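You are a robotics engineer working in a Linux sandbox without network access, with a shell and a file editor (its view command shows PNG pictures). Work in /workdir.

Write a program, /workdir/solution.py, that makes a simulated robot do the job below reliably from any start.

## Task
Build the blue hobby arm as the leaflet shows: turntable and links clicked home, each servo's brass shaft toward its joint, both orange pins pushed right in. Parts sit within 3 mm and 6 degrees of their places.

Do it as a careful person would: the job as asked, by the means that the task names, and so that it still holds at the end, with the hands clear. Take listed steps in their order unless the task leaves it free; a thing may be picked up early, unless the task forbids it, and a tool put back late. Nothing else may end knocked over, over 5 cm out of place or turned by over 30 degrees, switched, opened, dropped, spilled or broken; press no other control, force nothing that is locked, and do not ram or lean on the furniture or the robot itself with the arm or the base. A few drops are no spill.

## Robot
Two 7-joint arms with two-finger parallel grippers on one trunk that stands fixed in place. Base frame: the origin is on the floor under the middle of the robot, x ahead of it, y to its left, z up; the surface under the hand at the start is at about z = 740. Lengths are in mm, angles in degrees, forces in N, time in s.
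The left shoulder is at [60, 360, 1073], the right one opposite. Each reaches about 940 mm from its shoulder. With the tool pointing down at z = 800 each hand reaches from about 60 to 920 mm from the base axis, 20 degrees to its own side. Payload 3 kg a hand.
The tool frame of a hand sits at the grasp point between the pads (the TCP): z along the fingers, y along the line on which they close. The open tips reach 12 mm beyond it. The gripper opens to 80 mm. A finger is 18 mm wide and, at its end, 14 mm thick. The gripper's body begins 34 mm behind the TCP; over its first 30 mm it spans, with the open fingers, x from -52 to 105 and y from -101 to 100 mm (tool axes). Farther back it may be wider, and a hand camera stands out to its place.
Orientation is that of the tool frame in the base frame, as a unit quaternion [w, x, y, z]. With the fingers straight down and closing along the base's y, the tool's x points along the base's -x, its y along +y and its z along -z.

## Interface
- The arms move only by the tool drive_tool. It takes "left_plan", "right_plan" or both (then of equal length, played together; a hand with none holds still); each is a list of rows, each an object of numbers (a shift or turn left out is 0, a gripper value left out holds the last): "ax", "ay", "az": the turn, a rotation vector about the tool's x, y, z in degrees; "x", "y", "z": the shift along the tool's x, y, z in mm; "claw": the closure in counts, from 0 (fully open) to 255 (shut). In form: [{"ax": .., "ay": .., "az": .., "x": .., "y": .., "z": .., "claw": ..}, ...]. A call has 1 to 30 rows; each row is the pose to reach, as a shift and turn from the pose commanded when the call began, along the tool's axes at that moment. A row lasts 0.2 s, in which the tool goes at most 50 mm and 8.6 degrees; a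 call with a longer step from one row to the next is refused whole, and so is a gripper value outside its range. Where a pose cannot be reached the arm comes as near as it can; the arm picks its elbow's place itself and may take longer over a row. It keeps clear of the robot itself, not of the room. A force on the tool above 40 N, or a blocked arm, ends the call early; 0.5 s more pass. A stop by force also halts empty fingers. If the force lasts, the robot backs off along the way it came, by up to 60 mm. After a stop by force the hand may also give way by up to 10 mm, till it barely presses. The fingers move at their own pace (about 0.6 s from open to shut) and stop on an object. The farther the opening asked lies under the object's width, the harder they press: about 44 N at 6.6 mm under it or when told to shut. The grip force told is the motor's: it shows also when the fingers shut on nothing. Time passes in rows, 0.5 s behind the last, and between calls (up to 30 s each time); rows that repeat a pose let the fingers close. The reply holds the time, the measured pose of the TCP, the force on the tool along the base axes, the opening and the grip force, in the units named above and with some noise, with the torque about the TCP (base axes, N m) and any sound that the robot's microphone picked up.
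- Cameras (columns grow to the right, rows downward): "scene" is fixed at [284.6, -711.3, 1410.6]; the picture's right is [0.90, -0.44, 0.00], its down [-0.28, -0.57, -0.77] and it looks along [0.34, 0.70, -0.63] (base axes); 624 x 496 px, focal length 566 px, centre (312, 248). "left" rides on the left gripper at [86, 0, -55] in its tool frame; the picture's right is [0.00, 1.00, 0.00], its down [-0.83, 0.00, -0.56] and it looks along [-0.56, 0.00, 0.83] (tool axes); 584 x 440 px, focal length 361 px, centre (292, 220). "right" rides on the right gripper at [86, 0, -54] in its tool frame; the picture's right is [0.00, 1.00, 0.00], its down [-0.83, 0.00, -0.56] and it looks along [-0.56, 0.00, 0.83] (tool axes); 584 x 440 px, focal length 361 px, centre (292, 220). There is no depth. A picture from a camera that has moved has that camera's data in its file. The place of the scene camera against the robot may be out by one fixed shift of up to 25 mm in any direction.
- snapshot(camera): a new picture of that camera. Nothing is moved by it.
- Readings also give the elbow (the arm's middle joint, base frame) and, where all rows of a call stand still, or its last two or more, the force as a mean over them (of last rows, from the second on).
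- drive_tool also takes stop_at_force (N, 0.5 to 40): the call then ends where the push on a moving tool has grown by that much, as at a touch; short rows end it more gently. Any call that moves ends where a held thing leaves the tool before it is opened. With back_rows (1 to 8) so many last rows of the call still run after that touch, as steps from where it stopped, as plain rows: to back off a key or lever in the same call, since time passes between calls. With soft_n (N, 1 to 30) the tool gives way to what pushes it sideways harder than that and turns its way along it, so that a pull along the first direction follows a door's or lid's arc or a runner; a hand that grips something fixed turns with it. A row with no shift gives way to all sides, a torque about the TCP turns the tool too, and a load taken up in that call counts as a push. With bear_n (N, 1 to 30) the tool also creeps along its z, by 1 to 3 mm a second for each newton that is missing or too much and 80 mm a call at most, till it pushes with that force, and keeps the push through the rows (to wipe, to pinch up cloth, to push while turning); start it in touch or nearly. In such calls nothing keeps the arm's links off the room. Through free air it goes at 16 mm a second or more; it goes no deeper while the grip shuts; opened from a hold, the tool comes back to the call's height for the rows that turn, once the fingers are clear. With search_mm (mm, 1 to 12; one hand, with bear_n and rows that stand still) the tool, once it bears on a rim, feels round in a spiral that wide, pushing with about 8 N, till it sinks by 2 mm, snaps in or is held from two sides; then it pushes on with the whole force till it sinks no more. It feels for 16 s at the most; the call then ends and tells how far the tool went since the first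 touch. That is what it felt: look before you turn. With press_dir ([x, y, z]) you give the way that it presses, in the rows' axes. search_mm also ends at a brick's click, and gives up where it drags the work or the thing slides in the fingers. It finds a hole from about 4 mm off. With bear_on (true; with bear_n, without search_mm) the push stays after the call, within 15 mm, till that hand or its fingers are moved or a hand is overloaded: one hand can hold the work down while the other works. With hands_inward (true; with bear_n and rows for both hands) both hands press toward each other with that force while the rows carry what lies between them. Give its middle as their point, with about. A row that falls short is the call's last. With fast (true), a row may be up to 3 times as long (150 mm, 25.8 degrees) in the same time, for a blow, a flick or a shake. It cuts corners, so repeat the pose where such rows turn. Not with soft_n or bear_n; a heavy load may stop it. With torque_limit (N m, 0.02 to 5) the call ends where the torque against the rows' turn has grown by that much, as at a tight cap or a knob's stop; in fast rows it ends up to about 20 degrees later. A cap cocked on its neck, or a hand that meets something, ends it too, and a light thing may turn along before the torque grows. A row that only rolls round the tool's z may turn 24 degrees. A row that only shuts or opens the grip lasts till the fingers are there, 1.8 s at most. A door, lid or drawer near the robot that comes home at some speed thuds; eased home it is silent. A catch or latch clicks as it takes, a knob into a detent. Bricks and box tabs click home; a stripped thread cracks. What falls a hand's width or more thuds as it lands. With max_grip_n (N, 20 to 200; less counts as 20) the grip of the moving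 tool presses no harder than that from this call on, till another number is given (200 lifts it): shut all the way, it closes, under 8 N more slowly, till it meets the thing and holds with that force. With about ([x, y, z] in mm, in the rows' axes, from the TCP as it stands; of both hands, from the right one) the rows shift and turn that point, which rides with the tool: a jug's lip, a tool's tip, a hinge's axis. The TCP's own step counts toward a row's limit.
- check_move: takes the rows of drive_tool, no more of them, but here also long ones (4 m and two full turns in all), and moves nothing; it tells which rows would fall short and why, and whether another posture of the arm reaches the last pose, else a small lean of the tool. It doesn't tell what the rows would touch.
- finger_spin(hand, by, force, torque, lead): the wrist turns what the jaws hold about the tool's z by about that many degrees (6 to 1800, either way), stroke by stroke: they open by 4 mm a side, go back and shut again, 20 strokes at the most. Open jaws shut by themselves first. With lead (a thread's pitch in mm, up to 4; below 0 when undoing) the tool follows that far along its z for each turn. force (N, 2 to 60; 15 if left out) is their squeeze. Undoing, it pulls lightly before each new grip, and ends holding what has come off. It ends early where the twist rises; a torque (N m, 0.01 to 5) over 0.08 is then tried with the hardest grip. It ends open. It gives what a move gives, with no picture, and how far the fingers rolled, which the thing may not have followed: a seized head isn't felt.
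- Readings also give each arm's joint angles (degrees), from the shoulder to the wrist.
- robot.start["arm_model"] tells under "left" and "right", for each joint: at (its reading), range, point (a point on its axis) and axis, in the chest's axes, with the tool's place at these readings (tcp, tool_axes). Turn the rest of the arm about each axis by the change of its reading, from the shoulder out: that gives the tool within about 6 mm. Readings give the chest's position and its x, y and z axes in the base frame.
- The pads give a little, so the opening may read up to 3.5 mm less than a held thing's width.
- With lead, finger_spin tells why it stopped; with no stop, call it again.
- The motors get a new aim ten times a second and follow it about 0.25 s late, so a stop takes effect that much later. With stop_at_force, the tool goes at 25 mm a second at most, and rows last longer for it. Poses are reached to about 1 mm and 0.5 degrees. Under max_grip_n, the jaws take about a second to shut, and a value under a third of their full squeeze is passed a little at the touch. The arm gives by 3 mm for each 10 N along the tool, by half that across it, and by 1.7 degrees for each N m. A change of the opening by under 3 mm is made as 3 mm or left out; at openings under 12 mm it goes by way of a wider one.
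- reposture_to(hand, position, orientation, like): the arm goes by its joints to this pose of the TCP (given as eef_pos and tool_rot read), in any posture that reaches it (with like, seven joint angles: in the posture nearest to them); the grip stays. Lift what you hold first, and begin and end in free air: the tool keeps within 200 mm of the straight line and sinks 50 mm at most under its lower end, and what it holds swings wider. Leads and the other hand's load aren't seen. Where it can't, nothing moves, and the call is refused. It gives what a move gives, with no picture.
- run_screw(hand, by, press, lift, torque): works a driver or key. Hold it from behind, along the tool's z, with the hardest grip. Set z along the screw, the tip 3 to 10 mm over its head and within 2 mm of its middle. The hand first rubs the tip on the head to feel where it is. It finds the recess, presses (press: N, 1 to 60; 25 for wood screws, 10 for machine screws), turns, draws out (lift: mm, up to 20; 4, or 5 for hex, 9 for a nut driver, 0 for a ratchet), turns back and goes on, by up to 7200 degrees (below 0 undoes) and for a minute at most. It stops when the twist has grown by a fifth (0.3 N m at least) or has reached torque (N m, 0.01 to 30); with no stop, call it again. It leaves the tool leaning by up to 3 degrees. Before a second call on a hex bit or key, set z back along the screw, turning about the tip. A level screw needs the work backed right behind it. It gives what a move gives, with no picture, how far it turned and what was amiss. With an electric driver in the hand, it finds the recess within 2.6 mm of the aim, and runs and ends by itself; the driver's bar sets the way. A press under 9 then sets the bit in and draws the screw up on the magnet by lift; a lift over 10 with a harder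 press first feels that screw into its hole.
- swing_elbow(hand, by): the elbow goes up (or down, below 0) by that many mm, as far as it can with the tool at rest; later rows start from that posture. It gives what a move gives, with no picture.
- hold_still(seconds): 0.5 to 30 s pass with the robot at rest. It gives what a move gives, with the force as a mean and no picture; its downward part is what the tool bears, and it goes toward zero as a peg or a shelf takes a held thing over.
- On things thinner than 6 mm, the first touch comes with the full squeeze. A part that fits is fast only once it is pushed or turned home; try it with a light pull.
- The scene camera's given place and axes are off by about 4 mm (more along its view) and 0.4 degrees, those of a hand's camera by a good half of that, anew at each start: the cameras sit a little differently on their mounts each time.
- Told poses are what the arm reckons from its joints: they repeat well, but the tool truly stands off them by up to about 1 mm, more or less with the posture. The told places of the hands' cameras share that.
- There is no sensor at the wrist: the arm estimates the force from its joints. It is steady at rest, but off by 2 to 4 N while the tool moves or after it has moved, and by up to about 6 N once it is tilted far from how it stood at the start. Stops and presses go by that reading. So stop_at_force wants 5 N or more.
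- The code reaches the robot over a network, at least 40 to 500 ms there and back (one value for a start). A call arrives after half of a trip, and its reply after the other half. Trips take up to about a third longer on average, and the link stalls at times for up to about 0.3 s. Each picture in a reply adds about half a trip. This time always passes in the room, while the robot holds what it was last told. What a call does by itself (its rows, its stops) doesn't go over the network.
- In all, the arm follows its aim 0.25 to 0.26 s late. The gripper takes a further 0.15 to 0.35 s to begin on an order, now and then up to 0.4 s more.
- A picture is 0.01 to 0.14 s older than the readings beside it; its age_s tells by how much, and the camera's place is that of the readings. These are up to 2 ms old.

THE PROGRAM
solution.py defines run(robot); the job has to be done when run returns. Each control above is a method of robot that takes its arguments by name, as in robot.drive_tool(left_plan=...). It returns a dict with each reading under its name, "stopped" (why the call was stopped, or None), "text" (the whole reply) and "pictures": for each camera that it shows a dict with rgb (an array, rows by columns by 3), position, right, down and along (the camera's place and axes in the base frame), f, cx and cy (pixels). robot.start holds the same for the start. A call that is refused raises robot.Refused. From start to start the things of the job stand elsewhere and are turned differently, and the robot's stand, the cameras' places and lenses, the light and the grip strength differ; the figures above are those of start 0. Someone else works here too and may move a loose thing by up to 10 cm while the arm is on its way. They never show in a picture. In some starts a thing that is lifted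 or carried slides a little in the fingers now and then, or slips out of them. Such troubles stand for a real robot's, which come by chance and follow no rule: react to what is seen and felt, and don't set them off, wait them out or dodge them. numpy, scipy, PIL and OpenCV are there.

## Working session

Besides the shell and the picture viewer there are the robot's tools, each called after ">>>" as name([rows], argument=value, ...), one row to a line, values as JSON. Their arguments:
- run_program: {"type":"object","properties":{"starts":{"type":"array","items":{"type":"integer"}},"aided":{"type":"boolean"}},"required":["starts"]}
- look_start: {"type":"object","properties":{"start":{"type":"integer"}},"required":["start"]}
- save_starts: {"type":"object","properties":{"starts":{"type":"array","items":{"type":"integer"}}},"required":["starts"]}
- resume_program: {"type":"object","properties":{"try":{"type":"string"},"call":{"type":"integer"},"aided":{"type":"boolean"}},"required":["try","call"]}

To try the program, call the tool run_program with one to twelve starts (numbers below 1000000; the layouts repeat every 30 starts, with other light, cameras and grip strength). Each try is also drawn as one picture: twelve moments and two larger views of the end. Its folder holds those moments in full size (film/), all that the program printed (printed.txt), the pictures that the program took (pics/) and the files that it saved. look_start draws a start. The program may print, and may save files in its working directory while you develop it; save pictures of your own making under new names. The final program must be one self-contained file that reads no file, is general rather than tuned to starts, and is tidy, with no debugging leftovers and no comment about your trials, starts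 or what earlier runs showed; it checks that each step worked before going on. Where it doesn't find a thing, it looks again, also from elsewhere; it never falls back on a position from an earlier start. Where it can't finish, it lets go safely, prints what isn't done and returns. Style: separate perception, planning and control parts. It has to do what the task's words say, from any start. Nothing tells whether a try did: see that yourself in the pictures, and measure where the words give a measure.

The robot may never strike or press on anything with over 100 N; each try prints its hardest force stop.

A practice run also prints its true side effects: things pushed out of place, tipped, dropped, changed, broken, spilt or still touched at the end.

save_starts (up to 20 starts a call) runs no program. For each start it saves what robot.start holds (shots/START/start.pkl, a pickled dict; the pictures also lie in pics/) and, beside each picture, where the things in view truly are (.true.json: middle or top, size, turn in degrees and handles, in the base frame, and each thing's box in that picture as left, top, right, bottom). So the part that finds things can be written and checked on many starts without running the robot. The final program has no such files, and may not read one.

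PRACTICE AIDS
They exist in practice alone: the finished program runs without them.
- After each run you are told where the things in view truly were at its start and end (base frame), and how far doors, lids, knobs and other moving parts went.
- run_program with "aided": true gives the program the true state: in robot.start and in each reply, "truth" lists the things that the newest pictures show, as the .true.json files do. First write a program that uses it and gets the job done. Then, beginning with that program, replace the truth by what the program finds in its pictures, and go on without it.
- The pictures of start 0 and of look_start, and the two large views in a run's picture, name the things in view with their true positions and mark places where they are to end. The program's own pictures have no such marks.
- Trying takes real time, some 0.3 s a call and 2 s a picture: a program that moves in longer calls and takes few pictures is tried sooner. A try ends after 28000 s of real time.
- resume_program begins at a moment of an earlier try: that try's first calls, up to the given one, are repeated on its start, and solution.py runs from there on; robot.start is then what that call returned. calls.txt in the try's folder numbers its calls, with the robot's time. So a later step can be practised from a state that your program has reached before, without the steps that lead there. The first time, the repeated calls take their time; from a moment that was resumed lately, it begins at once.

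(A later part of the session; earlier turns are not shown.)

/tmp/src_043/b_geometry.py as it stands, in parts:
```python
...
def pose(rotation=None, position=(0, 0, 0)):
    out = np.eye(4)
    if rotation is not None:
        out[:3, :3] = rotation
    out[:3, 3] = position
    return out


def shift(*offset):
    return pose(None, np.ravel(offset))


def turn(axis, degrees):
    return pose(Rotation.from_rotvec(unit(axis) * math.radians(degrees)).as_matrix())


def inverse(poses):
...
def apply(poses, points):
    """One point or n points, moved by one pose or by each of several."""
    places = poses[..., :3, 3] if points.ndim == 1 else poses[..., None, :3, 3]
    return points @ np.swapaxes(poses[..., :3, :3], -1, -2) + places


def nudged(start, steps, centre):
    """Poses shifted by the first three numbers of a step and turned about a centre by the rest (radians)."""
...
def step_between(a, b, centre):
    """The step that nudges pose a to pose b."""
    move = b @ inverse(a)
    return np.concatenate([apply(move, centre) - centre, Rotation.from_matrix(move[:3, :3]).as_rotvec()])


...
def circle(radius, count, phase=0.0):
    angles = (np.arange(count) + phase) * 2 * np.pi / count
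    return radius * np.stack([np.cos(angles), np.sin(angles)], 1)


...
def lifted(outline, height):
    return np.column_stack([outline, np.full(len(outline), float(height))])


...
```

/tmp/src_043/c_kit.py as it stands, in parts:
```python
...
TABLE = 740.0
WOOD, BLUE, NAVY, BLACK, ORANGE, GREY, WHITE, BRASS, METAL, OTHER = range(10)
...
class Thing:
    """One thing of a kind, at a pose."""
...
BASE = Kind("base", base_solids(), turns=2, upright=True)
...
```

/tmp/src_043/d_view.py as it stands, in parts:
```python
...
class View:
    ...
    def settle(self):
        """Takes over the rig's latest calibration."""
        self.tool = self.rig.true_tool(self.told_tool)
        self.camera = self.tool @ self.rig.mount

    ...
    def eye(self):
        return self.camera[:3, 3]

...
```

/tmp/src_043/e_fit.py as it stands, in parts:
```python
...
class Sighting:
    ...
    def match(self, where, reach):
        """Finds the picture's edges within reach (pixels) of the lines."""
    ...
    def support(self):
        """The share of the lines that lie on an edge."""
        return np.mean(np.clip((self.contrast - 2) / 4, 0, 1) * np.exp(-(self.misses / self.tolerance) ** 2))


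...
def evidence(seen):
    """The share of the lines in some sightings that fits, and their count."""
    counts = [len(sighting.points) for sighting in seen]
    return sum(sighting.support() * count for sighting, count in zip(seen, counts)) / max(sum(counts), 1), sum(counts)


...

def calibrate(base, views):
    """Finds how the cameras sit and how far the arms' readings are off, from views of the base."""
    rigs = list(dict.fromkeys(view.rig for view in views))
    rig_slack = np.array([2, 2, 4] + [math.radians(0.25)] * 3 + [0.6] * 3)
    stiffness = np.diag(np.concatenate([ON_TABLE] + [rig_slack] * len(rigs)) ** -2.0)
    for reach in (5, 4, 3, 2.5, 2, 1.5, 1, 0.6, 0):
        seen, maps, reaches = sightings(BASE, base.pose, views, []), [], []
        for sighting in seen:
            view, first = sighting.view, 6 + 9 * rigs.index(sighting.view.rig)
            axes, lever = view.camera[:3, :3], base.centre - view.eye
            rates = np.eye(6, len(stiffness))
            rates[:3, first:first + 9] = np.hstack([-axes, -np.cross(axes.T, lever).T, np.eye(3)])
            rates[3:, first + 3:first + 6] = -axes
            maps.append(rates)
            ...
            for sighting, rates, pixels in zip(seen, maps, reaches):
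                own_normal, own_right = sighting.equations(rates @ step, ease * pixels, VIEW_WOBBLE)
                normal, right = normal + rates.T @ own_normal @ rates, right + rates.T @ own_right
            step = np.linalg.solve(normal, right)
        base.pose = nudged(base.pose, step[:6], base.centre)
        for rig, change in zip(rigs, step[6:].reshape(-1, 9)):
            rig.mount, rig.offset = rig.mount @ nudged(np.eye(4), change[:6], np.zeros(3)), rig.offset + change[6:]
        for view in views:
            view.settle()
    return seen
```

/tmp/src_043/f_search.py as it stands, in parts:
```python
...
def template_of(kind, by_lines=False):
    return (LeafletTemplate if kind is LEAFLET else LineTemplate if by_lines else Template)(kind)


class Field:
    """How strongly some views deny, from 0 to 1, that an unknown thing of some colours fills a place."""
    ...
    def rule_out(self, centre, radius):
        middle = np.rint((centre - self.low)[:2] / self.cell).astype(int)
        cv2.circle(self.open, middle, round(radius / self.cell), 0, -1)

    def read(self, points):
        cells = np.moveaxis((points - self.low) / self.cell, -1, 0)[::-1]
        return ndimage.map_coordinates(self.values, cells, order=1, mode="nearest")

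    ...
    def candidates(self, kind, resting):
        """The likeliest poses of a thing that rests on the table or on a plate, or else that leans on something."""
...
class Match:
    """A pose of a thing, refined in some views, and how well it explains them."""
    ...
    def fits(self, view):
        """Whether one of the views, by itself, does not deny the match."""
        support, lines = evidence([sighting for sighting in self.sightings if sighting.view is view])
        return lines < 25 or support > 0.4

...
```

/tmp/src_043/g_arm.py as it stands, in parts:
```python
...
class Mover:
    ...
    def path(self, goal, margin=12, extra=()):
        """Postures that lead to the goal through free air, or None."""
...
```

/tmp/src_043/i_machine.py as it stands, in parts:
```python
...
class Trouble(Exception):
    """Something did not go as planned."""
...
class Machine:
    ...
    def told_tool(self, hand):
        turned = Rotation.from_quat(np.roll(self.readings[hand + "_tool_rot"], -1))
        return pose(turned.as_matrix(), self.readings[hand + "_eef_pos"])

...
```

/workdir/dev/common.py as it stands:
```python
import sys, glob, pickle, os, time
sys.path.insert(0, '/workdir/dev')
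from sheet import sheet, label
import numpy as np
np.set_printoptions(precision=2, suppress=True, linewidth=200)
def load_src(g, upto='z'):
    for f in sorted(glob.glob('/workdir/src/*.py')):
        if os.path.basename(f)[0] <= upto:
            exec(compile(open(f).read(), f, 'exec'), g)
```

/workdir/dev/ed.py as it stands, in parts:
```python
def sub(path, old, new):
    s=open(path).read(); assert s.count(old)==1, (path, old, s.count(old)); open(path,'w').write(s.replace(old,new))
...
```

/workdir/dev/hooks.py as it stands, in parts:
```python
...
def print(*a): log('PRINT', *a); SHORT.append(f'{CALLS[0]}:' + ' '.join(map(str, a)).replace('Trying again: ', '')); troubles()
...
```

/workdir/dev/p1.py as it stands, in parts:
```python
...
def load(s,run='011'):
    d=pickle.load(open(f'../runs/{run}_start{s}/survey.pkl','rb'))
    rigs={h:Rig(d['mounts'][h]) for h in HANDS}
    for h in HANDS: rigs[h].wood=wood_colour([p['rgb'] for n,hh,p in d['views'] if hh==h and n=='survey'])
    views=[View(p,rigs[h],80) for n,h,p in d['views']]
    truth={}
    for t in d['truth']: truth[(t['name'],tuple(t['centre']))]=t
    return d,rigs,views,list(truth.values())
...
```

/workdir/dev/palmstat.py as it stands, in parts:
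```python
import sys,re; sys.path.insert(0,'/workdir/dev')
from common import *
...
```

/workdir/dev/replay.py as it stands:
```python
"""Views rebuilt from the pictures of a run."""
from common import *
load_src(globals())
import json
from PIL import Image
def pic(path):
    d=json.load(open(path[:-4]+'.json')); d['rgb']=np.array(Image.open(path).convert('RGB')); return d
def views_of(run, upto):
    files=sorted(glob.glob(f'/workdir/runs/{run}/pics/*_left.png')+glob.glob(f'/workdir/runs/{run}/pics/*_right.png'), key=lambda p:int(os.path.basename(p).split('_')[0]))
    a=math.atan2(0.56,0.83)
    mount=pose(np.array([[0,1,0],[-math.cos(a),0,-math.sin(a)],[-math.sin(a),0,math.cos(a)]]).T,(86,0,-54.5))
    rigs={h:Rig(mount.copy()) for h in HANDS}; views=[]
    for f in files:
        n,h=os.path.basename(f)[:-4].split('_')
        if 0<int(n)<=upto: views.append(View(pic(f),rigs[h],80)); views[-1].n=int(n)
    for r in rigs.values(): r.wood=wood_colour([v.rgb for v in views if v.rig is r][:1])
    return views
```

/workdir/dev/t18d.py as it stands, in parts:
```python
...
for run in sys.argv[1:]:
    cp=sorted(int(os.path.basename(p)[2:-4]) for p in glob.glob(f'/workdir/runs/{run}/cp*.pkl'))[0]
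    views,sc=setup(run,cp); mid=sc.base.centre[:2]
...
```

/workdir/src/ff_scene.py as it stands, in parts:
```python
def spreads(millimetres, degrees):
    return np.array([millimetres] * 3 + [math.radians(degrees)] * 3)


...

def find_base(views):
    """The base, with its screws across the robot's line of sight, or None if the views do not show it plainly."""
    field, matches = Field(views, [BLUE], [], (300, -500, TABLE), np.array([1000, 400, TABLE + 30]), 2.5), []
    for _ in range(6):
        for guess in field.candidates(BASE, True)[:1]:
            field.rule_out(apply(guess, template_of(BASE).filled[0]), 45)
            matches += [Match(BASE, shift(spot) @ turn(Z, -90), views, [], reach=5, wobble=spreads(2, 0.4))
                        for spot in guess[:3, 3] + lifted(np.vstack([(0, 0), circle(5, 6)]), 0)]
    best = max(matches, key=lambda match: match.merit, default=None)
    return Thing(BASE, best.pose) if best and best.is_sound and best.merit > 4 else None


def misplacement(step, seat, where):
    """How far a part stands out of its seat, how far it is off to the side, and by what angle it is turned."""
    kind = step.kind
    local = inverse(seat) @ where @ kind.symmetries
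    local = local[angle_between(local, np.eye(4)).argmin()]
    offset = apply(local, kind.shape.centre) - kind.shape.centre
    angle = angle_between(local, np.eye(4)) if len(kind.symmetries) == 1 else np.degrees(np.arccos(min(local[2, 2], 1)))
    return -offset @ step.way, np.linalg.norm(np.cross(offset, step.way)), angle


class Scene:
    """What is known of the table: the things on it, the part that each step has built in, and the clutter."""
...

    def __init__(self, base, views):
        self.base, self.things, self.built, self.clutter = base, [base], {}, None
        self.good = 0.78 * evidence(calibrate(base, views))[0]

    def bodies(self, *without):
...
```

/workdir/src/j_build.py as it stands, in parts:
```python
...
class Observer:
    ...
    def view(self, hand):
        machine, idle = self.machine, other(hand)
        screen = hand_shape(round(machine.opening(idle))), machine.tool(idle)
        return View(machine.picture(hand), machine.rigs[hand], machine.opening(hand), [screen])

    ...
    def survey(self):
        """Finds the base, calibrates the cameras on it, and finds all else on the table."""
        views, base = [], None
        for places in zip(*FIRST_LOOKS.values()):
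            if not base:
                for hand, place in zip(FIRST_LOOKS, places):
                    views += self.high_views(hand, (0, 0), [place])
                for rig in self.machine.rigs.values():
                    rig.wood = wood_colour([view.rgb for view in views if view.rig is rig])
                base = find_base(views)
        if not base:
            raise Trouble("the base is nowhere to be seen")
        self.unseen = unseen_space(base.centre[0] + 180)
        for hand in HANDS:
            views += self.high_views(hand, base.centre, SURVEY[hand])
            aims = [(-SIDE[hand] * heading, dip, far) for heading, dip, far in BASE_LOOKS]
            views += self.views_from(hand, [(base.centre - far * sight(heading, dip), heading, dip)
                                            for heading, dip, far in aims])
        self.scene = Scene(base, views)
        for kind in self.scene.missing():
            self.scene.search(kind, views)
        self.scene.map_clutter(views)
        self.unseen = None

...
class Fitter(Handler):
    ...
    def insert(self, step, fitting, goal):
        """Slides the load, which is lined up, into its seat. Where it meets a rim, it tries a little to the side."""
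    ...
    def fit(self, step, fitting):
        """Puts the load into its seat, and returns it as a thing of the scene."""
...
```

View /workdir/m.png

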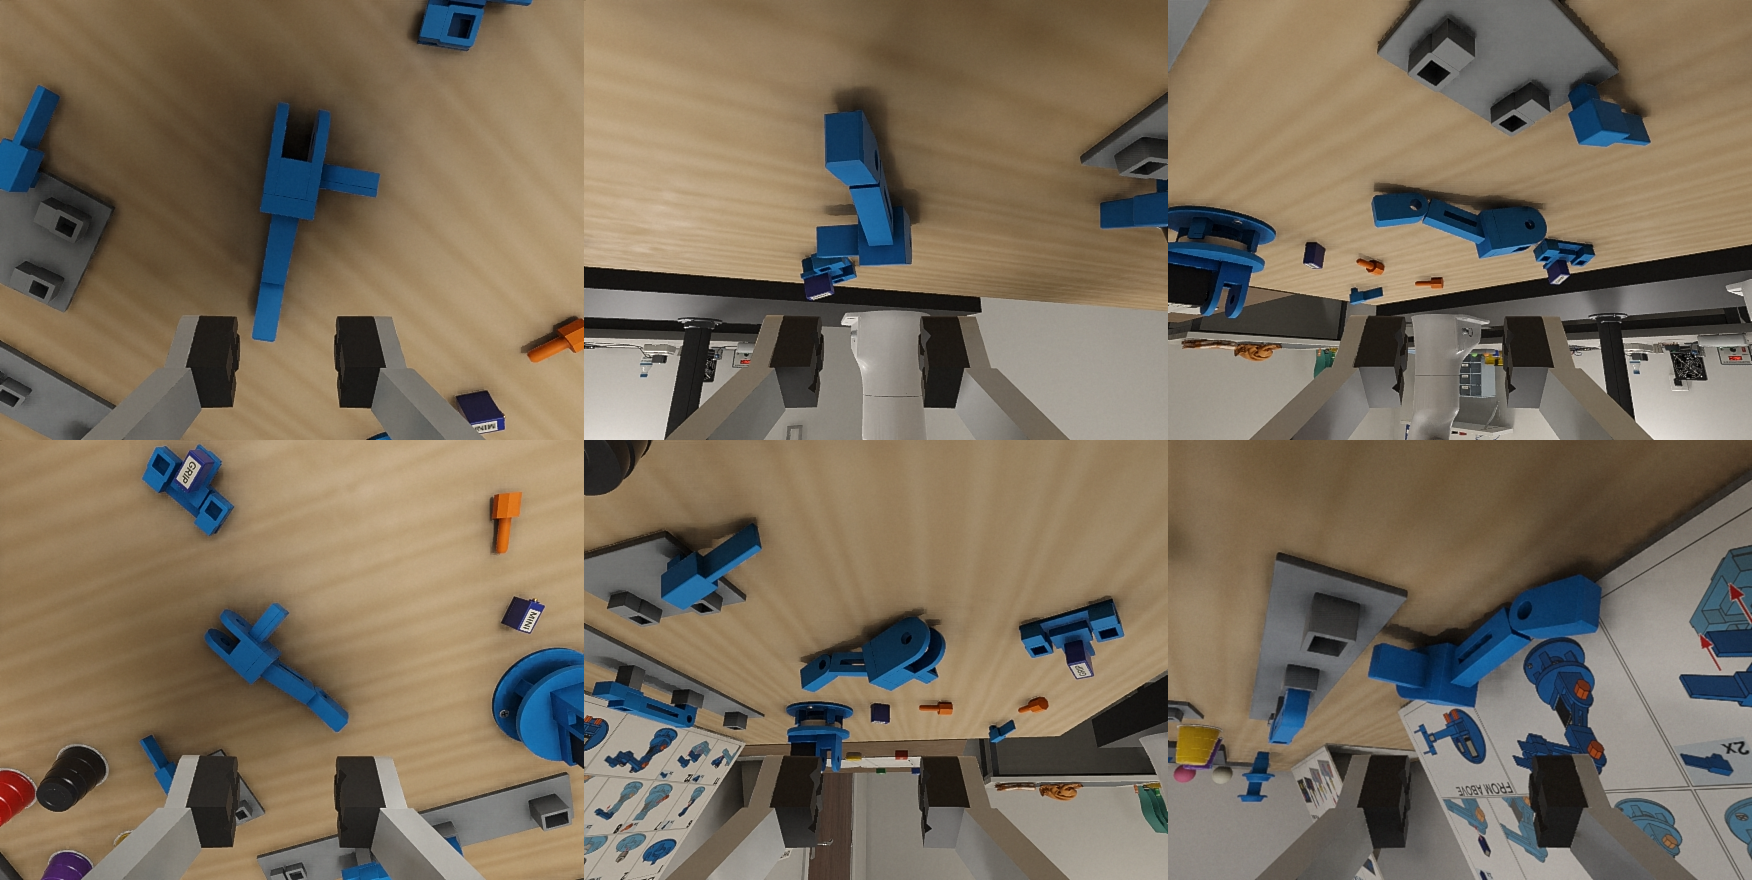

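```bash
cd /workdir; export OMP_NUM_THREADS=1 OPENBLAS_NUM_THREADS=1; cat > /tmp/t4.py <<'E'
import sys; sys.path.insert(0,'/workdir/dev')
from replay import *
import inspect
src=open('/workdir/src/e_fit.py').read(); src=src[src.index('def calibrate'):].replace('(5, 4, 3, 2.5, 2, 1.5, 1, 0.6, 0)','SCHEDULE'); exec(src)
run=sys.argv[1]; upto=int(sys.argv[2])
for SCHEDULE,start in (((5, 4, 3, 2.5, 2, 1.5, 1, 0.6, 0),(670,65)),((12,9,7,5, 4, 3, 2.5, 2, 1.5, 1, 0.6, 0),(663.9,68.1)),((8,8,6,6,5, 4, 3, 2.5, 2, 1.5, 1, 0.6, 0),(663.9,68.1)),((5,5,5,5,5,5, 4, 3, 2.5, 2, 1.5, 1, 0.6, 0),(663.9,68.1))):
    views=views_of(run,upto); t=time.time()
    base=Thing(BASE,shift(*start,740)@turn(Z,-90))
    seen=calibrate(base,views)
    print(SCHEDULE[:4],'base',base.pose[:3,3],'sup',evidence(seen)[0],round(time.time()-t,1),'s',[round(float(s.support()),1) for s in seen])
    for rig in dict.fromkeys(v.rig for v in views): print('  ',step_between(rig.told_mount,rig.mount,rig.told_mount[:3,3])*[1,1,1,57.3,57.3,57.3],rig.offset)
E
python3 /tmp/t4.py 047_start126 65; grep -h "base \[" runs/04[0-3]*/log.txt | sed 's/.*good \(0\...\).*/\1/' | sort | tr '\n' ' '
```

```text
(5, 4, 3, 2.5) base [669.96  64.48 740.  ] sup 0.8012264109902043 1.3 s [0.8, 0.8, 0.8, 0.8, 0.7, 0.8, 0.8, 0.8, 0.8, 0.8, 0.8, 0.8, 0.8, 0.8, 0.8, 0.8, 0.9, 0.8, 0.8]
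   [-1.84  1.35  0.24  0.09  0.02  0.06] [ 0.39 -0.26 -0.19]
   [-3.65 -2.86  1.   -0.07 -0.27  0.17] [-0.39  0.26 -0.14]
(12, 9, 7, 5) base [669.96  64.48 740.  ] sup 0.8011719551252399 1.9 s [0.8, 0.8, 0.8, 0.8, 0.7, 0.8, 0.8, 0.8, 0.8, 0.8, 0.8, 0.8, 0.8, 0.8, 0.8, 0.8, 0.9, 0.8, 0.8]
   [-1.84  1.35  0.24  0.09  0.02  0.06] [ 0.39 -0.26 -0.19]
   [-3.65 -2.86  1.   -0.07 -0.27  0.17] [-0.39  0.26 -0.14]
(8, 8, 6, 6) base [669.96  64.48 740.  ] sup 0.8011680741654242 2.0 s [0.8, 0.8, 0.8, 0.8, 0.7, 0.8, 0.8, 0.8, 0.8, 0.8, 0.8, 0.8, 0.8, 0.8, 0.8, 0.8, 0.9, 0.8, 0.8]
   [-1.84  1.35  0.25  0.09  0.02  0.06] [ 0.39 -0.26 -0.19]
   [-3.65 -2.86  1.   -0.07 -0.27  0.17] [-0.39  0.26 -0.14]
(5, 5, 5, 5) base [669.96  64.48 740.  ] sup 0.8013987632458544 2.1 s [0.8, 0.8, 0.8, 0.8, 0.7, 0.8, 0.8, 0.8, 0.8, 0.8, 0.8, 0.8, 0.8, 0.8, 0.8, 0.8, 0.9, 0.8, 0.8]
   [-1.84  1.35  0.26  0.09  0.02  0.06] [ 0.39 -0.26 -0.19]
   [-3.65 -2.86  1.01 -0.07 -0.27  0.16] [-0.39  0.26 -0.14]
0.20 0.56 0.56 0.57 0.57 0.57 0.58 0.58 0.58 0.59 0.59 0.59 0.59 0.59 0.60 0.60 0.60 0.60 0.60 0.60 0.60 0.61 0.61 0.61 0.61 0.61 0.61 0.61 0.61 0.61 0.62 0.62 0.62 0.62 0.62 0.63 0.63 0.64 0.64 0.64 
```

```bash
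cd /workdir; export OMP_NUM_THREADS=1 OPENBLAS_NUM_THREADS=1; cat > dev/calstress.py <<'E'
import sys; sys.path.insert(0,'/workdir/dev')
from replay import *
src=open('/workdir/src/e_fit.py').read(); src=src[src.index('def calibrate'):].replace('(5, 4, 3, 2.5, 2, 1.5, 1, 0.6, 0)','SCHEDULE'); exec(src)
tail=(4,3,2.5,2,1.5,1,0.6,0)
S={'old':(5,)+tail,'12':(12,9,7,5)+tail,'16':(16,13,10,8,8,6,6,5,5)+tail,'12l':(12,12,10,10,8,8,6,6,5,5)+tail,'8l':(8,8,8,8,8,6,6,6,5,5)+tail}
rng=np.random.default_rng(int(sys.argv[1])); res={k:[] for k in S}
for run in sys.argv[2:]:
    views=views_of(run,62)[:22]; rigs=list(dict.fromkeys(v.rig for v in views))
    told=[v.told_tool.copy() for v in views]
    for k in range(8):
        E={r:nudged(np.eye(4),rng.normal(size=6)*[3,3,5,.006,.006,.006],np.zeros(3)) for r in rigs}
        def reset():
            for r in rigs: r.mount,r.offset=r.told_mount.copy(),np.zeros(3)
            for v,t in zip(views,told): v.told_tool=t@v.rig.told_mount@E[v.rig]@inverse(v.rig.told_mount); v.settle()
        reset(); b0=find_base(views[:2])
        if not b0: print(run,'no base from two views'); continue
        row=[]
        for name,SCHEDULE in S.items():
            reset(); base=Thing(BASE,b0.pose.copy()); s=evidence(calibrate(base,views))[0]; res[name].append(s); row.append(round(float(s),2))
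        print(run,row,'off',(b0.pose-base.pose)[:2,3].round(1),[np.abs(e[:3,3]).max().round(1).item() for e in E.values()],flush=True)
print({k:f'{np.mean(np.array(v)>0.68):.2f}' for k,v in res.items()})
E
(python3 dev/calstress.py 1 047_start126 047_start120 047_start121 > /tmp/c1.txt &  python3 dev/calstress.py 2 047_start124 047_start125 047_start129 > /tmp/c2.txt; wait); cat /tmp/c1.txt /tmp/c2.txt
```

```text
047_start126 [0.79, 0.8, 0.8, 0.8, 0.8] off [-3.8  1.8] [2.5, 1.8]
047_start126 [0.33, 0.8, 0.8, 0.8, 0.8] off [-6.7  4.6] [2.4, 2.3]
047_start126 no base from two views
047_start126 [0.32, 0.44, 0.8, 0.8, 0.73] off [-8.5  4.9] [4.9, 2.8]
047_start126 [0.47, 0.8, 0.8, 0.8, 0.8] off [2.  4.8] [2.7, 4.6]
047_start126 no base from two views
047_start126 [0.38, 0.8, 0.8, 0.8, 0.8] off [-8.3 -2.2] [2.4, 3.9]
047_start126 [0.33, 0.8, 0.8, 0.8, 0.8] off [-6.3 10.1] [3.2, 2.6]
047_start120 [0.79, 0.79, 0.79, 0.79, 0.79] off [ 3.4 -1.3] [7.1, 6.1]
047_start120 [0.7, 0.79, 0.79, 0.79, 0.79] off [ 1.3 -3.2] [5.3, 3.6]
047_start120 no base from two views
047_start120 [0.73, 0.79, 0.79, 0.79, 0.79] off [-5.7 -0.4] [1.2, 5.5]
047_start120 [0.79, 0.79, 0.79, 0.79, 0.79] off [-1.8  4.1] [1.5, 5.3]
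047_start120 [0.79, 0.79, 0.79, 0.79, 0.79] off [1.7 4. ] [10.7, 3.5]
047_start120 [0.52, 0.79, 0.79, 0.79, 0.79] off [ 2.3 -0.6] [1.8, 5.0]
047_start120 no base from two views
047_start121 [0.8, 0.8, 0.8, 0.8, 0.8] off [-1.3  1.9] [8.1, 9.1]
047_start121 [0.8, 0.8, 0.8, 0.8, 0.8] off [1.3 1.5] [6.3, 1.9]
047_start121 [0.8, 0.8, 0.8, 0.8, 0.8] off [ 3.  -5.2] [1.7, 3.3]
047_start121 [0.64, 0.8, 0.8, 0.8, 0.8] off [-0.7 -0.4] [3.4, 7.1]
047_start121 [0.44, 0.8, 0.8, 0.8, 0.8] off [ 3.2 -5.3] [1.0, 4.6]
047_start121 [0.8, 0.8, 0.8, 0.8, 0.8] off [-0.9 -3.8] [3.4, 4.3]
047_start121 [0.53, 0.8, 0.8, 0.8, 0.8] off [-7.  -3.5] [4.1, 12.3]
047_start121 [0.8, 0.8, 0.8, 0.8, 0.8] off [1.3 0.4] [8.9, 4.5]
{'old': '0.55', '12': '0.95', '16': '1.00', '12l': '1.00', '8l': '1.00'}
047_start124 [0.74, 0.82, 0.82, 0.82, 0.82] off [0.9 3.2] [2.1, 2.3]
047_start124 [0.82, 0.82, 0.82, 0.82, 0.82] off [-4.6  1.9] [2.4, 4.2]
047_start124 no base from two views
047_start124 no base from two views
047_start124 no base from two views
047_start124 [0.38, 0.82, 0.82, 0.82, 0.82] off [-4.4  6.6] [1.9, 7.3]
047_start124 [0.7, 0.82, 0.82, 0.82, 0.82] off [-0.6  4.7] [2.2, 1.4]
047_start124 [0.82, 0.82, 0.82, 0.82, 0.82] off [-4.   4.5] [4.5, 4.3]
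047_start125 [0.69, 0.82, 0.82, 0.82, 0.82] off [-3.2  2.4] [3.4, 3.2]
047_start125 [0.44, 0.82, 0.82, 0.82, 0.82] off [-5.2  5.3] [5.6, 4.8]
047_start125 [0.82, 0.82, 0.82, 0.82, 0.82] off [-4.5 -0.8] [2.2, 6.7]
047_start125 [0.81, 0.82, 0.82, 0.82, 0.82] off [-5.4  1.6] [4.0, 4.1]
047_start125 [0.74, 0.82, 0.82, 0.82, 0.82] off [-2.2 -4. ] [4.7, 4.4]
047_start125 [0.71, 0.82, 0.82, 0.82, 0.82] off [-4.4 -0.7] [3.3, 6.4]
047_start125 [0.82, 0.82, 0.82, 0.82, 0.82] off [-3.5  3.4] [5.0, 9.8]
047_start125 [0.75, 0.82, 0.82, 0.82, 0.82] off [-4.2  1.7] [4.4, 2.9]
047_start129 [0.76, 0.78, 0.78, 0.78, 0.78] off [-1.6  2.7] [2.8, 5.6]
047_start129 no base from two views
047_start129 no base from two views
047_start129 no base from two views
047_start129 [0.42, 0.78, 0.78, 0.78, 0.78] off [-1.5  1.4] [4.7, 5.3]
047_start129 [0.44, 0.78, 0.78, 0.78, 0.78] off [ 4.3 -5.1] [3.8, 2.3]
047_start129 [0.72, 0.78, 0.78, 0.78, 0.78] off [-2.7 -3.6] [3.1, 2.0]
047_start129 [0.42, 0.78, 0.78, 0.78, 0.78] off [-5.4 -5.5] [7.2, 8.1]
{'old': '0.72', '12': '1.00', '16': '1.00', '12l': '1.00', '8l': '1.00'}
```

```bash
cd /workdir; export OMP_NUM_THREADS=1 OPENBLAS_NUM_THREADS=1; ls -d runs/04[0-37]* | sed 's/runs.//' | tr '\n' ' '; cat > dev/basestress.py <<'E'
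import sys,re; sys.path.insert(0,'/workdir/dev')
from replay import *
def first_views(run,n=2):
    files=sorted(glob.glob(f'/workdir/runs/{run}/pics/*_left.png')+glob.glob(f'/workdir/runs/{run}/pics/*_right.png'), key=lambda p:int(os.path.basename(p).split('_')[0]))
    return views_of(run,int(os.path.basename(files[1+n]).split('_')[0]))
def cands(views):
    field=Field(views, [BLUE], [], (300, -500, TABLE), np.array([1000, 400, TABLE + 30]), 2.5); out=[]
    for _ in range(6):
        for guess in field.candidates(BASE, True)[:1]:
            field.rule_out(apply(guess, template_of(BASE).filled[0]), 45); out.append(guess)
    return out
def joint(reach,wob,r=5):
    def f(guess,views):
        m=max([Match(BASE, shift(spot) @ turn(Z, -90), views, [], reach=reach, wobble=spreads(wob, 0.4)) for spot in guess[:3, 3] + lifted(np.vstack([(0, 0), circle(r, 6)]), 0)],key=lambda m:m.merit)
        return m.merit*m.is_sound,m.pose[:2,3]
    return f
def apart(reach,r):
    def f(guess,views):
        ms=[max([Match(BASE, shift(spot) @ turn(Z, -90), [v], [], reach=reach) for spot in guess[:3, 3] + lifted(np.vstack([(0, 0), circle(r, 6)]), 0)],key=lambda m:m.merit) for v in views]
        return math.sqrt(sum((m.merit*m.is_sound)**2 for m in ms)),np.mean([m.pose[:2,3] for m in ms],0)
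    return f
V={'old':joint(5,2),'j10':joint(10,5),'j14':joint(14,6),'a5':apart(5,6),'a8':apart(8,6)}
rng=np.random.default_rng(int(sys.argv[1])); res={k:[] for k in V}
for run in sys.argv[2:]:
    views=first_views(run); rigs=list(dict.fromkeys(v.rig for v in views)); told=[v.told_tool.copy() for v in views]
    truth=find_base(views).pose[:2,3]
    for k in range(2):
        E={r:nudged(np.eye(4),rng.normal(size=6)*[3,3,5,.006,.006,.006],np.zeros(3)) for r in rigs}
        for v,t in zip(views,told): v.told_tool=t@v.rig.told_mount@E[v.rig]@inverse(v.rig.told_mount); v.settle()
        C=cands(views); row=[]
        for name,f in V.items():
            r=[f(g,views) for g in C]; good=max([m for m,p in r if np.linalg.norm(p-truth)<20],default=0); bad=max([m for m,p in r if np.linalg.norm(p-truth)>=20],default=0)
            res[name].append((good,bad)); row.append(f'{good:.1f}/{bad:.1f}')
        if min(res[n][-1][0] for n in V)<6 or max(res[n][-1][1] for n in V)>3.5: print(run,*row,flush=True)
for k,v in res.items():
    v=np.array(v); print(k,'ok',np.mean((v[:,0]>4)&(v[:,0]>v[:,1])).round(2),'wrong',np.mean((v[:,1]>4)&(v[:,0]<v[:,1])).round(2),'good p10',np.percentile(v[:,0],10).round(1),'bad max',v[:,1].max().round(1))
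E
R=($(ls -d runs/04[237]* | sed 's/runs.//')); (timeout 560 python3 dev/basestress.py 1 ${R[@]:0:15} > /tmp/c1.txt &  timeout 560 python3 dev/basestress.py 2 ${R[@]:15} > /tmp/c2.txt; wait); cat /tmp/c1.txt /tmp/c2.txt
```

```text
040_start21 040_start22 040_start23 040_start24 040_start25 040_start26 040_start27 040_start28 040_start29 041_start31 041_start32 041_start34 041_start35 041_start36 041_start37 041_start38 041_start40 041_start41 041_start43 041_start44 041_start46 042_start31 042_start37 042_start47 042_start48 042_start60 042_start63 042_start69 042_start72 042_start75 042_start79 043_start108 043_start33 043_start39 043_start42 043_start49 043_start52 043_start58 043_start59 043_start61 043_start78 047_start120 047_start121 047_start122 047_start123 047_start124 047_start125 047_start126 047_start127 047_start128 047_start129 042_start31 8.1/1.9 0.0/1.7 0.0/1.8 12.7/1.8 12.7/1.8
042_start37 5.1/0.0 5.4/0.0 5.4/0.0 7.0/0.0 7.0/0.0
042_start37 4.9/0.0 4.9/0.0 4.7/0.0 7.7/0.0 9.5/0.0
042_start47 3.9/0.0 0.0/0.0 0.0/-0.0 9.2/0.0 9.2/0.0
042_start47 5.5/0.0 5.5/0.0 5.4/0.0 7.5/2.1 7.6/2.1
042_start48 9.6/0.0 0.0/0.0 0.0/0.0 7.9/0.0 8.1/0.0
042_start60 12.2/-0.0 4.3/-0.0 4.4/-0.0 11.6/0.0 11.7/0.0
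042_start60 6.5/0.0 0.0/0.0 0.0/0.0 11.1/0.0 11.1/0.0
043_start52 5.8/-0.0 5.7/-0.0 0.0/-0.0 9.7/1.6 9.7/1.4
043_start58 0.0/0.0 0.0/0.0 0.0/0.0 5.0/0.0 7.5/0.0
043_start58 0.0/0.0 0.0/0.0 0.0/0.0 3.2/0.0 0.0/3.2
043_start59 0.0/0.0 0.0/-0.0 0.0/-0.0 8.6/0.0 8.7/0.0
043_start59 0.0/-0.0 0.0/-0.0 0.0/-0.0 8.6/0.0 8.7/0.0
043_start61 0.0/1.6 0.0/1.4 0.0/0.0 6.6/2.8 6.6/2.2
043_start61 5.6/1.3 4.2/1.2 0.0/1.2 8.2/2.7 8.3/2.3
043_start78 6.0/0.0 5.8/0.0 5.6/0.0 9.8/0.0 13.0/0.0
043_start78 -0.0/0.0 0.0/-0.0 0.0/0.0 0.0/0.0 8.1/0.0
047_start120 5.5/0.0 4.3/0.0 0.0/0.0 9.8/0.0 9.7/0.0
047_start120 6.6/0.0 4.9/0.0 0.0/0.0 12.6/0.0 12.6/0.0
047_start121 10.4/1.5 5.7/1.8 8.8/1.6 13.4/2.1 13.3/2.2
047_start121 4.5/1.5 4.5/1.5 4.6/1.2 11.2/2.3 11.1/2.6
047_start122 3.6/0.8 0.0/0.8 0.0/0.7 4.6/0.7 4.6/0.8
047_start122 4.5/0.0 0.0/0.6 0.0/0.6 6.7/0.7 10.3/0.7Traceback (most recent call last):
  File "/workdir/dev/basestress.py", line 26, in <module>
    truth=find_base(views).pose[:2,3]
          ^^^^^^^^^^^^^^^^^^^^^
AttributeError: 'NoneType' object has no attribute 'pose'
Traceback (most recent call last):
  File "/workdir/dev/basestress.py", line 26, in <module>
    truth=find_base(views).pose[:2,3]
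          ^^^^^^^^^^^^^^^^^^^^^
AttributeError: 'NoneType' object has no attribute 'pose'
```

```bash
cd /workdir; export OMP_NUM_THREADS=1 OPENBLAS_NUM_THREADS=1; python3 - <<'E'
import sys; sys.path.insert(0,'dev')
from ed import *
s=open('src/ff_scene.py').read()
old=s[s.index('def find_base'):s.index('def misplacement')]
sub('src/ff_scene.py',old,'''def find_base(views):
    """The base, with its screws across the robot's line of sight, or None if the views do not show it plainly.
    The cameras need not be calibrated, since each view is matched by itself."""
    field = Field(views, [BLUE], [], (300, -500, TABLE), np.array([1000, 400, TABLE + 30]), 2.5)
    spots, base, most = lifted(np.vstack([(0, 0), circle(6, 6), circle(12, 10)]), 0), None, 4.5
    for _ in range(6):
        for guess in field.candidates(BASE, True)[:1]:
            field.rule_out(apply(guess, template_of(BASE).filled[0]), 45)
            matches = [max((Match(BASE, shift(guess[:3, 3] + spot) @ turn(Z, -90), [view], [], reach=6)
                            for spot in spots), key=lambda match: match.merit) for view in views]
            merits = np.array([match.merit * match.is_sound for match in matches])
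            merit = np.linalg.norm(np.sort(merits)[-2:])
            if merit > most:
                base, most = Thing(BASE, matches[merits.argmax()].pose), merit
    return base


''')
sub('src/e_fit.py','(5, 4, 3, 2.5, 2, 1.5, 1, 0.6, 0)','(16, 13, 10, 8, 8, 6, 6, 5, 5, 4, 3, 2.5, 2, 1.5, 1, 0.6, 0)')
E
cat > dev/basestress.py <<'E'
import sys,re; sys.path.insert(0,'/workdir/dev')
from replay import *
src=open('/workdir/src/ff_scene.py').read(); src=src[src.index('def find_base'):src.index('def misplacement')].replace("            if merit > most:","            M.append((merit,matches[merits.argmax()].pose[:2,3]))\n            if merit > most:"); exec(src)
T={120:(670,15),121:(670,15),122:(720,65),123:(670,65),124:(670,-35),125:(620,15),126:(670,65),127:(670,115),128:(620,15),129:(620,-35)}
rng=np.random.default_rng(int(sys.argv[1])); res=[]
for run in sys.argv[2:]:
    cps=sorted(glob.glob(f'/workdir/runs/{run}/cp*.pkl')); truth=pickle.load(open(cps[0],'rb'))['things'][0][1][:2,3] if cps else np.array(T[int(run[-3:])])
    views=views_of(run,62)[:22]; rigs=list(dict.fromkeys(v.rig for v in views)); told=[v.told_tool.copy() for v in views]; row=[]
    for k in range(3):
        E={r:nudged(np.eye(4),(k>0)*rng.normal(size=6)*[3,3,5,.006,.006,.006],np.zeros(3)) for r in rigs}
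        for r in rigs: r.mount,r.offset=r.told_mount.copy(),np.zeros(3)
        for v,t in zip(views,told): v.told_tool=t@v.rig.told_mount@E[v.rig]@inverse(v.rig.told_mount); v.settle()
        for n in (2,4,6):
            M=[]; t0=time.time(); base=find_base(views[:n]); t0=time.time()-t0
            good=max([m for m,p in M if np.linalg.norm(p-truth)<25],default=0); bad=max([m for m,p in M if np.linalg.norm(p-truth)>=25],default=0)
            if base: break
        s=evidence(calibrate(base,views))[0] if base else 0
        row.append(f'{good:.1f}/{bad:.1f} n{n} s{s:.2f}'+' !!'*(s<0.68)); res.append((good,bad,s,t0))
    print(run[-8:],' | '.join(row),flush=True)
res=np.array(res); print('min good',res[:,0].min(),'max bad',res[:,1].max(),'min sup',res[:,2].min(),'time',res[:,3].mean())
E
R=($(ls -d runs/04[237]* | sed 's/runs.//')); (timeout 570 python3 dev/basestress.py 1 ${R[@]:0:15} > /tmp/c1.txt &  timeout 570 python3 dev/basestress.py 2 ${R[@]:15} > /tmp/c2.txt; wait); cat /tmp/c1.txt /tmp/c2.txt
```

```text
Traceback (most recent call last):
  File "/workdir/dev/basestress.py", line 18, in <module>
    row.append(f'{good:.1f}/{bad:.1f} n{n} s{s:.2f}'+' !!'*(s<0.68)); res.append((good,bad,s,t0))
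                                                     ~~~~~^^~~~~~~~
TypeError: can't multiply sequence by non-int of type 'numpy.bool'
Traceback (most recent call last):
  File "/workdir/dev/basestress.py", line 18, in <module>
    row.append(f'{good:.1f}/{bad:.1f} n{n} s{s:.2f}'+' !!'*(s<0.68)); res.append((good,bad,s,t0))
                                                     ~~~~~^^~~~~~~~
TypeError: can't multiply sequence by non-int of type 'numpy.bool'
```

```bash
cd /workdir; export OMP_NUM_THREADS=1 OPENBLAS_NUM_THREADS=1; sed -i "s/' !!'\*(s<0.68)/' !!'*bool(s<0.68)/" dev/basestress.py; R=($(ls -d runs/04[237]* | sed 's/runs.//')); (timeout 570 python3 dev/basestress.py 1 ${R[@]:0:15} > /tmp/c1.txt &  timeout 570 python3 dev/basestress.py 2 ${R[@]:15} > /tmp/c2.txt; wait); cat /tmp/c1.txt /tmp/c2.txt
```

```text
_start31 14.2/2.4 n2 s0.79 | 14.1/2.4 n2 s0.79 | 12.4/2.3 n2 s0.41 !!
_start37 11.2/0.0 n2 s0.78 | 9.4/0.0 n2 s0.78 | 8.0/0.0 n2 s0.78
_start47 9.7/1.6 n2 s0.78 | 9.4/2.0 n2 s0.77 | 9.3/1.8 n2 s0.78
_start48 10.9/0.0 n2 s0.72 | 9.9/0.0 n2 s0.64 !! | 10.7/0.0 n2 s0.72
_start60 12.9/0.0 n2 s0.79 | 11.0/0.7 n2 s0.79 | 10.0/0.0 n2 s0.79
_start63 12.6/0.0 n2 s0.76 | 7.6/0.0 n2 s0.76 | 12.3/0.0 n2 s0.76
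_start69 15.4/1.6 n2 s0.80 | 10.6/0.0 n2 s0.80 | 15.2/1.4 n2 s0.80
_start72 10.8/0.0 n2 s0.80 | 11.4/0.0 n2 s0.80 | 10.6/0.0 n2 s0.80
_start75 12.8/0.0 n2 s0.72 | 11.4/0.0 n2 s0.72 | 11.8/0.0 n2 s0.72
_start79 12.9/0.0 n2 s0.78 | 10.4/0.0 n2 s0.78 | 11.9/1.4 n2 s0.78
start108 14.3/0.0 n2 s0.76 | 10.5/0.0 n2 s0.76 | 13.7/0.0 n2 s0.76
_start33 12.9/0.0 n2 s0.76 | 10.3/0.0 n2 s0.69 | 9.1/0.0 n2 s0.76
_start39 14.5/1.0 n2 s0.78 | 12.3/0.0 n2 s0.78 | 13.6/0.9 n2 s0.78
_start42 10.9/0.0 n2 s0.77 | 10.7/0.0 n2 s0.76 | 10.9/0.0 n2 s0.77
_start49 12.1/1.6 n2 s0.80 | 9.4/0.9 n2 s0.80 | 8.8/1.2 n2 s0.69
min good 7.5632210068832375 max bad 2.3955383191402086 min sup 0.40992060214262893 time 4.902620061238607
_start52 12.3/1.5 n2 s0.77 | 9.9/1.4 n2 s0.77 | 7.2/1.5 n2 s0.77
_start58 11.4/0.0 n2 s0.75 | 7.3/0.0 n2 s0.75 | 7.8/0.0 n2 s0.75
_start59 13.2/0.0 n2 s0.74 | 12.0/0.0 n2 s0.74 | 9.4/0.0 n2 s0.74
_start61 9.2/2.7 n2 s0.78 | 7.6/2.7 n2 s0.77 | 8.5/1.5 n2 s0.77
_start78 12.4/0.0 n2 s0.75 | 12.0/0.0 n2 s0.75 | 9.3/0.0 n2 s0.75
start120 13.2/0.0 n2 s0.79 | 11.6/0.0 n2 s0.79 | 11.2/0.0 n2 s0.80
start121 14.3/2.6 n2 s0.80 | 10.4/2.2 n2 s0.80 | 12.7/2.6 n2 s0.80
start122 11.1/0.0 n2 s0.79 | 10.5/1.2 n2 s0.79 | 8.3/0.8 n2 s0.79
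start123 10.0/0.0 n2 s0.80 | 12.0/0.0 n2 s0.80 | 5.8/0.0 n2 s0.80
start124 14.0/0.0 n2 s0.82 | 11.2/0.0 n2 s0.82 | 13.0/0.0 n2 s0.82
start125 14.8/0.0 n2 s0.82 | 14.7/0.0 n2 s0.82 | 11.4/0.0 n2 s0.82
start126 13.2/0.8 n2 s0.80 | 10.3/0.8 n2 s0.80 | 12.2/0.0 n2 s0.80
start127 10.9/0.5 n2 s0.77 | 9.1/1.0 n2 s0.77 | 10.8/0.0 n2 s0.77
start128 13.0/0.0 n2 s0.79 | 13.2/0.0 n2 s0.79 | 9.8/0.0 n2 s0.40 !!
start129 14.2/1.3 n2 s0.78 | 14.8/0.0 n2 s0.78 | 13.4/1.0 n2 s0.78
min good 5.825784474835423 max bad 2.7477076931592483 min sup 0.3961812014901064 time 4.860902447170681
```

```bash
cd /workdir; export OMP_NUM_THREADS=1 OPENBLAS_NUM_THREADS=1; cat > dev/calcases.py <<'E'
"""Collects stress cases: run, camera errors, first base pose."""
import sys,re; sys.path.insert(0,'/workdir/dev')
from replay import *
rng=np.random.default_rng(int(sys.argv[1])); out=[]
for run in sys.argv[2:]:
    views=views_of(run,62)[:22]; rigs=list(dict.fromkeys(v.rig for v in views)); told=[v.told_tool.copy() for v in views]
    for k in range(3):
        E={r:nudged(np.eye(4),(k>0)*rng.normal(size=6)*[3,3,5,.006,.006,.006],np.zeros(3)) for r in rigs}
        for r in rigs: r.mount,r.offset=r.told_mount.copy(),np.zeros(3)
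        for v,t in zip(views,told): v.told_tool=t@v.rig.told_mount@E[v.rig]@inverse(v.rig.told_mount); v.settle()
        base=find_base(views[:2]); p0=base.pose.copy(); seen=calibrate(base,views); s=evidence(seen)[0]
        if k==0: s0,ref=s,base.pose.copy()
        out.append((run,list(E.values()),p0,s0,ref))
        if s<s0-0.02:
            print(run,k,round(s,2),round(s0,2),'start',(p0-ref)[:2,3],round(math.degrees(math.atan2(p0[1,0],p0[0,0]))),'end',(base.pose-ref)[:2,3],round(math.degrees(math.atan2(base.pose[1,0],base.pose[0,0]))),''.join(('r' if x.view.rig is rigs[0] else 'l')+str(int(10*x.support())) for x in seen),[e[:3,3].round(1) for e in E.values()],flush=True)
pickle.dump(out,open(f'/tmp/cases{sys.argv[1]}.pkl','wb'))
E
R=($(ls -d runs/04[237]* | sed 's/runs.//')); (timeout 570 python3 dev/calcases.py 1 ${R[@]:0:15} > /tmp/c1.txt &  timeout 570 python3 dev/calcases.py 2 ${R[@]:15} > /tmp/c2.txt; wait); cat /tmp/c1.txt /tmp/c2.txt; grep -n "^BASE" -B22 -A3 src/c_kit.py | tail -40
```

```text
042_start31 2 0.41 0.79 start [-4.3  -7.57] -90 end [-3.9  -3.73] -90 r8l3l2l2l2l2l2l6l2l1l1l7r8r3r3r2r2r8 [array([-8.1, -5.7, -0.9]), array([ 6.4, -3.3, -1.9])]
042_start48 1 0.64 0.72 start [ 2.21 -4.17] -90 end [-0.07 -1.08] -90 r2l7l7l7l6l6l7l7l7l7l7l7r2r2r2r5r4 [array([  4.6,  -4.6, -12.3]), array([-3.8,  1.8, -4.2])]
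043_start33 1 0.69 0.76 start [ 9.73 -3.16] -90 end [ 0.65 -1.06] -90 r2l7r2l8l7l8l6l7l8l7l8l8l7l7r2r5r3r6 [array([  3.5,  -3. , -11.4]), array([-3.5,  3.2,  4.3])]
043_start49 2 0.69 0.8 start [-12.43  -0.22] -90 end [-1.22 -0.37] -90 r5l8l7l8l7l7l8l7l8l7l7l7r5r2r2r2r1 [array([-4.4, -6. , -6.5]), array([ 0.8, -3.7,  2.8])]
047_start128 2 0.4 0.79 start [ -3.68 -13.05] -90 end [-1.92 -7.17] -90 r8l7l3l8l2l1l1l2l8l2l1l1r8r3r2r1r1 [array([-3.7,  1.9, -4. ]), array([-7.2, -3.4,  0.9])]
191-
192-def link_stand_solids():
193-    solids = box(320, 56, (0, 5), GREY) + box((42, 56), 14, (5, 26), GREY) + box((134, 147), 17, (5, 13), GREY)
194-    for x, top in ((-132.5, 23), (-30, 21)):
195-        solids += placed(shift(x, 0, 0), walls(27, 21, 21, 15, (5, top), GREY))
196-    return solids + placed(shift(122, 0, 0), walls(18.6, 16.8, 13, 11, (5, 15), GREY))
197-
198-
199-def finger_stand_solids():
200-    return box(62, 84, (0, 5), GREY) + [solid for y in (-24, 24)
201-                                        for solid in placed(shift(-15, y, 0), finger_socket(5, GREY))]
202-
203-
204-def leaflet_solids():
205-    """A sheet that leans back, toward +y, over its foot plate."""
206-    wedge = plate([(0, 0), (193, 0), (135, 265)], (-210, 210), WHITE)[0]
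207-    (foot, back, top), (far_foot, far_back, far_top) = wedge.bottom, wedge.top
208-    wedge.lines = [np.array([back, foot, top, far_top, far_foot, far_back]), np.array([foot, far_foot])]
209-    return placed(turn(Z, 90), [wedge])
210-
211-
212-LEAFLET = Kind("leaflet", leaflet_solids(), upright=True)
213:BASE = Kind("base", base_solids(), turns=2, upright=True)
214-LINK_STAND = Kind("link stand", link_stand_solids(), upright=True)
215-FINGER_STAND = Kind("finger stand", finger_stand_solids(), upright=True)
216-MOTOR = Kind("base motor",
```

```bash
cd /workdir; export OMP_NUM_THREADS=1 OPENBLAS_NUM_THREADS=1; cat > /tmp/t5.py <<'E'
import sys; sys.path.insert(0,'/workdir/dev')
from common import *
load_src(globals())
rows=[]
for d in glob.glob('/workdir/runs/0[34]*'):
    cps=sorted(glob.glob(d+'/cp0*.pkl'))
    if not cps or '041_start31' in d: continue
    st=pickle.load(open(cps[0],'rb'))
    for r in st['rigs'].values():
        rows.append(step_between(np.eye(4),inverse(r['told_mount'])@r['mount'],np.zeros(3))*[1,1,1,57.3,57.3,57.3])
rows=np.unique(np.array(rows).round(2),axis=0); print(len(rows),rows.mean(0),rows.std(0),np.abs(rows).max(0))
E
python3 /tmp/t5.py
```

```text
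122 [-0.16 -0.21  0.81  0.01  0.02  0.  ] [1.48 1.4  2.81 0.14 0.14 0.15] [4.35 3.44 8.03 0.35 0.35 0.4 ]
```

```bash
cd /workdir; export OMP_NUM_THREADS=1 OPENBLAS_NUM_THREADS=1; cat > /tmp/t6.py <<'E'
import sys,re; sys.path.insert(0,'/workdir/dev')
from replay import *
src=open('/workdir/src/e_fit.py').read(); src=src[src.index('def calibrate'):].replace('(16, 13, 10, 8, 8, 6, 6, 5, 5, 4, 3, 2.5, 2, 1.5, 1, 0.6, 0)','SCHEDULE'); exec(src)
A=(16, 13, 10, 8, 8, 6, 6, 5, 5, 4, 3, 2.5, 2, 1.5, 1, 0.6, 0)
S={'twice':A+A,'geo':(*np.geomspace(24,0.6,30),0),'geo2':(*np.geomspace(32,4,20),3,2.5,2,1.5,1,0.6,0),'geo3':(*np.geomspace(20,0.6,40),0)}
cases=pickle.load(open('/tmp/cases1.pkl','rb'))+pickle.load(open('/tmp/cases2.pkl','rb'))
for i,(run,E,p0,s0,ref) in enumerate(cases):
    if (run,i%3) not in (('042_start31',2),('042_start48',1),('043_start33',1),('043_start49',2),('047_start128',2)): continue
    views=views_of(run,62)[:22]; rigs=list(dict.fromkeys(v.rig for v in views)); told=[v.told_tool.copy() for v in views]; E=dict(zip(rigs,E)); row=[]
    for name,SCHEDULE in S.items():
        for r in rigs: r.mount,r.offset=r.told_mount.copy(),np.zeros(3)
        for v,t in zip(views,told): v.told_tool=t@v.rig.told_mount@E[v.rig]@inverse(v.rig.told_mount); v.settle()
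        t0=time.time(); base=Thing(BASE,p0.copy()); row.append(f'{name} {evidence(calibrate(base,views))[0]:.2f} {time.time()-t0:.0f}s')
    print(run,round(s0,2),row,flush=True)
E
python3 /tmp/t6.py
```

```text
042_start31 0.79 ['twice 0.79 5s', 'geo 0.79 5s', 'geo2 0.79 5s', 'geo3 0.79 6s']
042_start48 0.72 ['twice 0.72 4s', 'geo 0.72 4s', 'geo2 0.72 4s', 'geo3 0.72 5s']
043_start33 0.76 ['twice 0.76 5s', 'geo 0.76 4s', 'geo2 0.76 4s', 'geo3 0.76 5s']
043_start49 0.8 ['twice 0.79 5s', 'geo 0.80 4s', 'geo2 0.80 4s', 'geo3 0.80 5s']
047_start128 0.79 ['twice 0.79 5s', 'geo 0.79 4s', 'geo2 0.79 4s', 'geo3 0.79 5s']
```

```bash
cd /workdir; export OMP_NUM_THREADS=1 OPENBLAS_NUM_THREADS=1; python3 - <<'E'
import sys; sys.path.insert(0,'dev')
from ed import *
sub('src/e_fit.py','(16, 13, 10, 8, 8, 6, 6, 5, 5, 4, 3, 2.5, 2, 1.5, 1, 0.6, 0)','(*np.geomspace(24, 0.6, 30), 0)')
sub('src/e_fit.py','''    """Finds how the cameras sit and how far the arms' readings are off, from views of the base."""''','''    """Finds how the cameras sit and how far the arms' readings are off, from views of the base. Returns the share
    of its lines that then fit."""''')
sub('src/e_fit.py','''            view.settle()
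    return seen''','''            view.settle()
    return evidence(seen)[0]''')
sub('src/ff_scene.py','''    def __init__(self, base, views):
        self.base, self.things, self.built, self.clutter = base, [base], {}, None
        self.good = 0.78 * evidence(calibrate(base, views))[0]
''','''    def __init__(self, base, good):
        """A match counts as good if that share of its lines fits."""
        self.base, self.things, self.built, self.clutter, self.good = base, [base], {}, None, good
''')
sub('src/j_build.py','''        self.scene = Scene(base, views)
''','''        support = calibrate(base, views)
        if support < 0.5:
            raise Trouble("the cameras do not agree on the base")
        self.scene = Scene(base, 0.78 * support)
''')
E
cat > /tmp/t6.py <<'E'
import sys,re; sys.path.insert(0,'/workdir/dev')
from replay import *
cases=pickle.load(open(f'/tmp/cases{sys.argv[1]}.pkl','rb')); worst=[]
for i,(run,E,p0,s0,ref) in enumerate(cases):
    views=views_of(run,62)[:22]; rigs=list(dict.fromkeys(v.rig for v in views)); told=[v.told_tool.copy() for v in views]; E=dict(zip(rigs,E))
    for v,t in zip(views,told): v.told_tool=t@v.rig.told_mount@E[v.rig]@inverse(v.rig.told_mount); v.settle()
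    base=Thing(BASE,p0.copy()); s=calibrate(base,views); worst.append((s-s0,math.degrees(math.atan2(base.pose[1,0],base.pose[0,0]))+90,*(base.pose-ref)[:2,3]))
worst=np.array(worst); print(worst.min(0),worst.max(0))
E
(python3 /tmp/t6.py 1 & python3 /tmp/t6.py 2; wait)
```

```text
[-0.   -0.06 -0.11 -0.15] [0.   0.14 0.1  0.1 ]
[-0.   -0.07 -0.1  -0.06] [0.   0.14 0.07 0.06]
```

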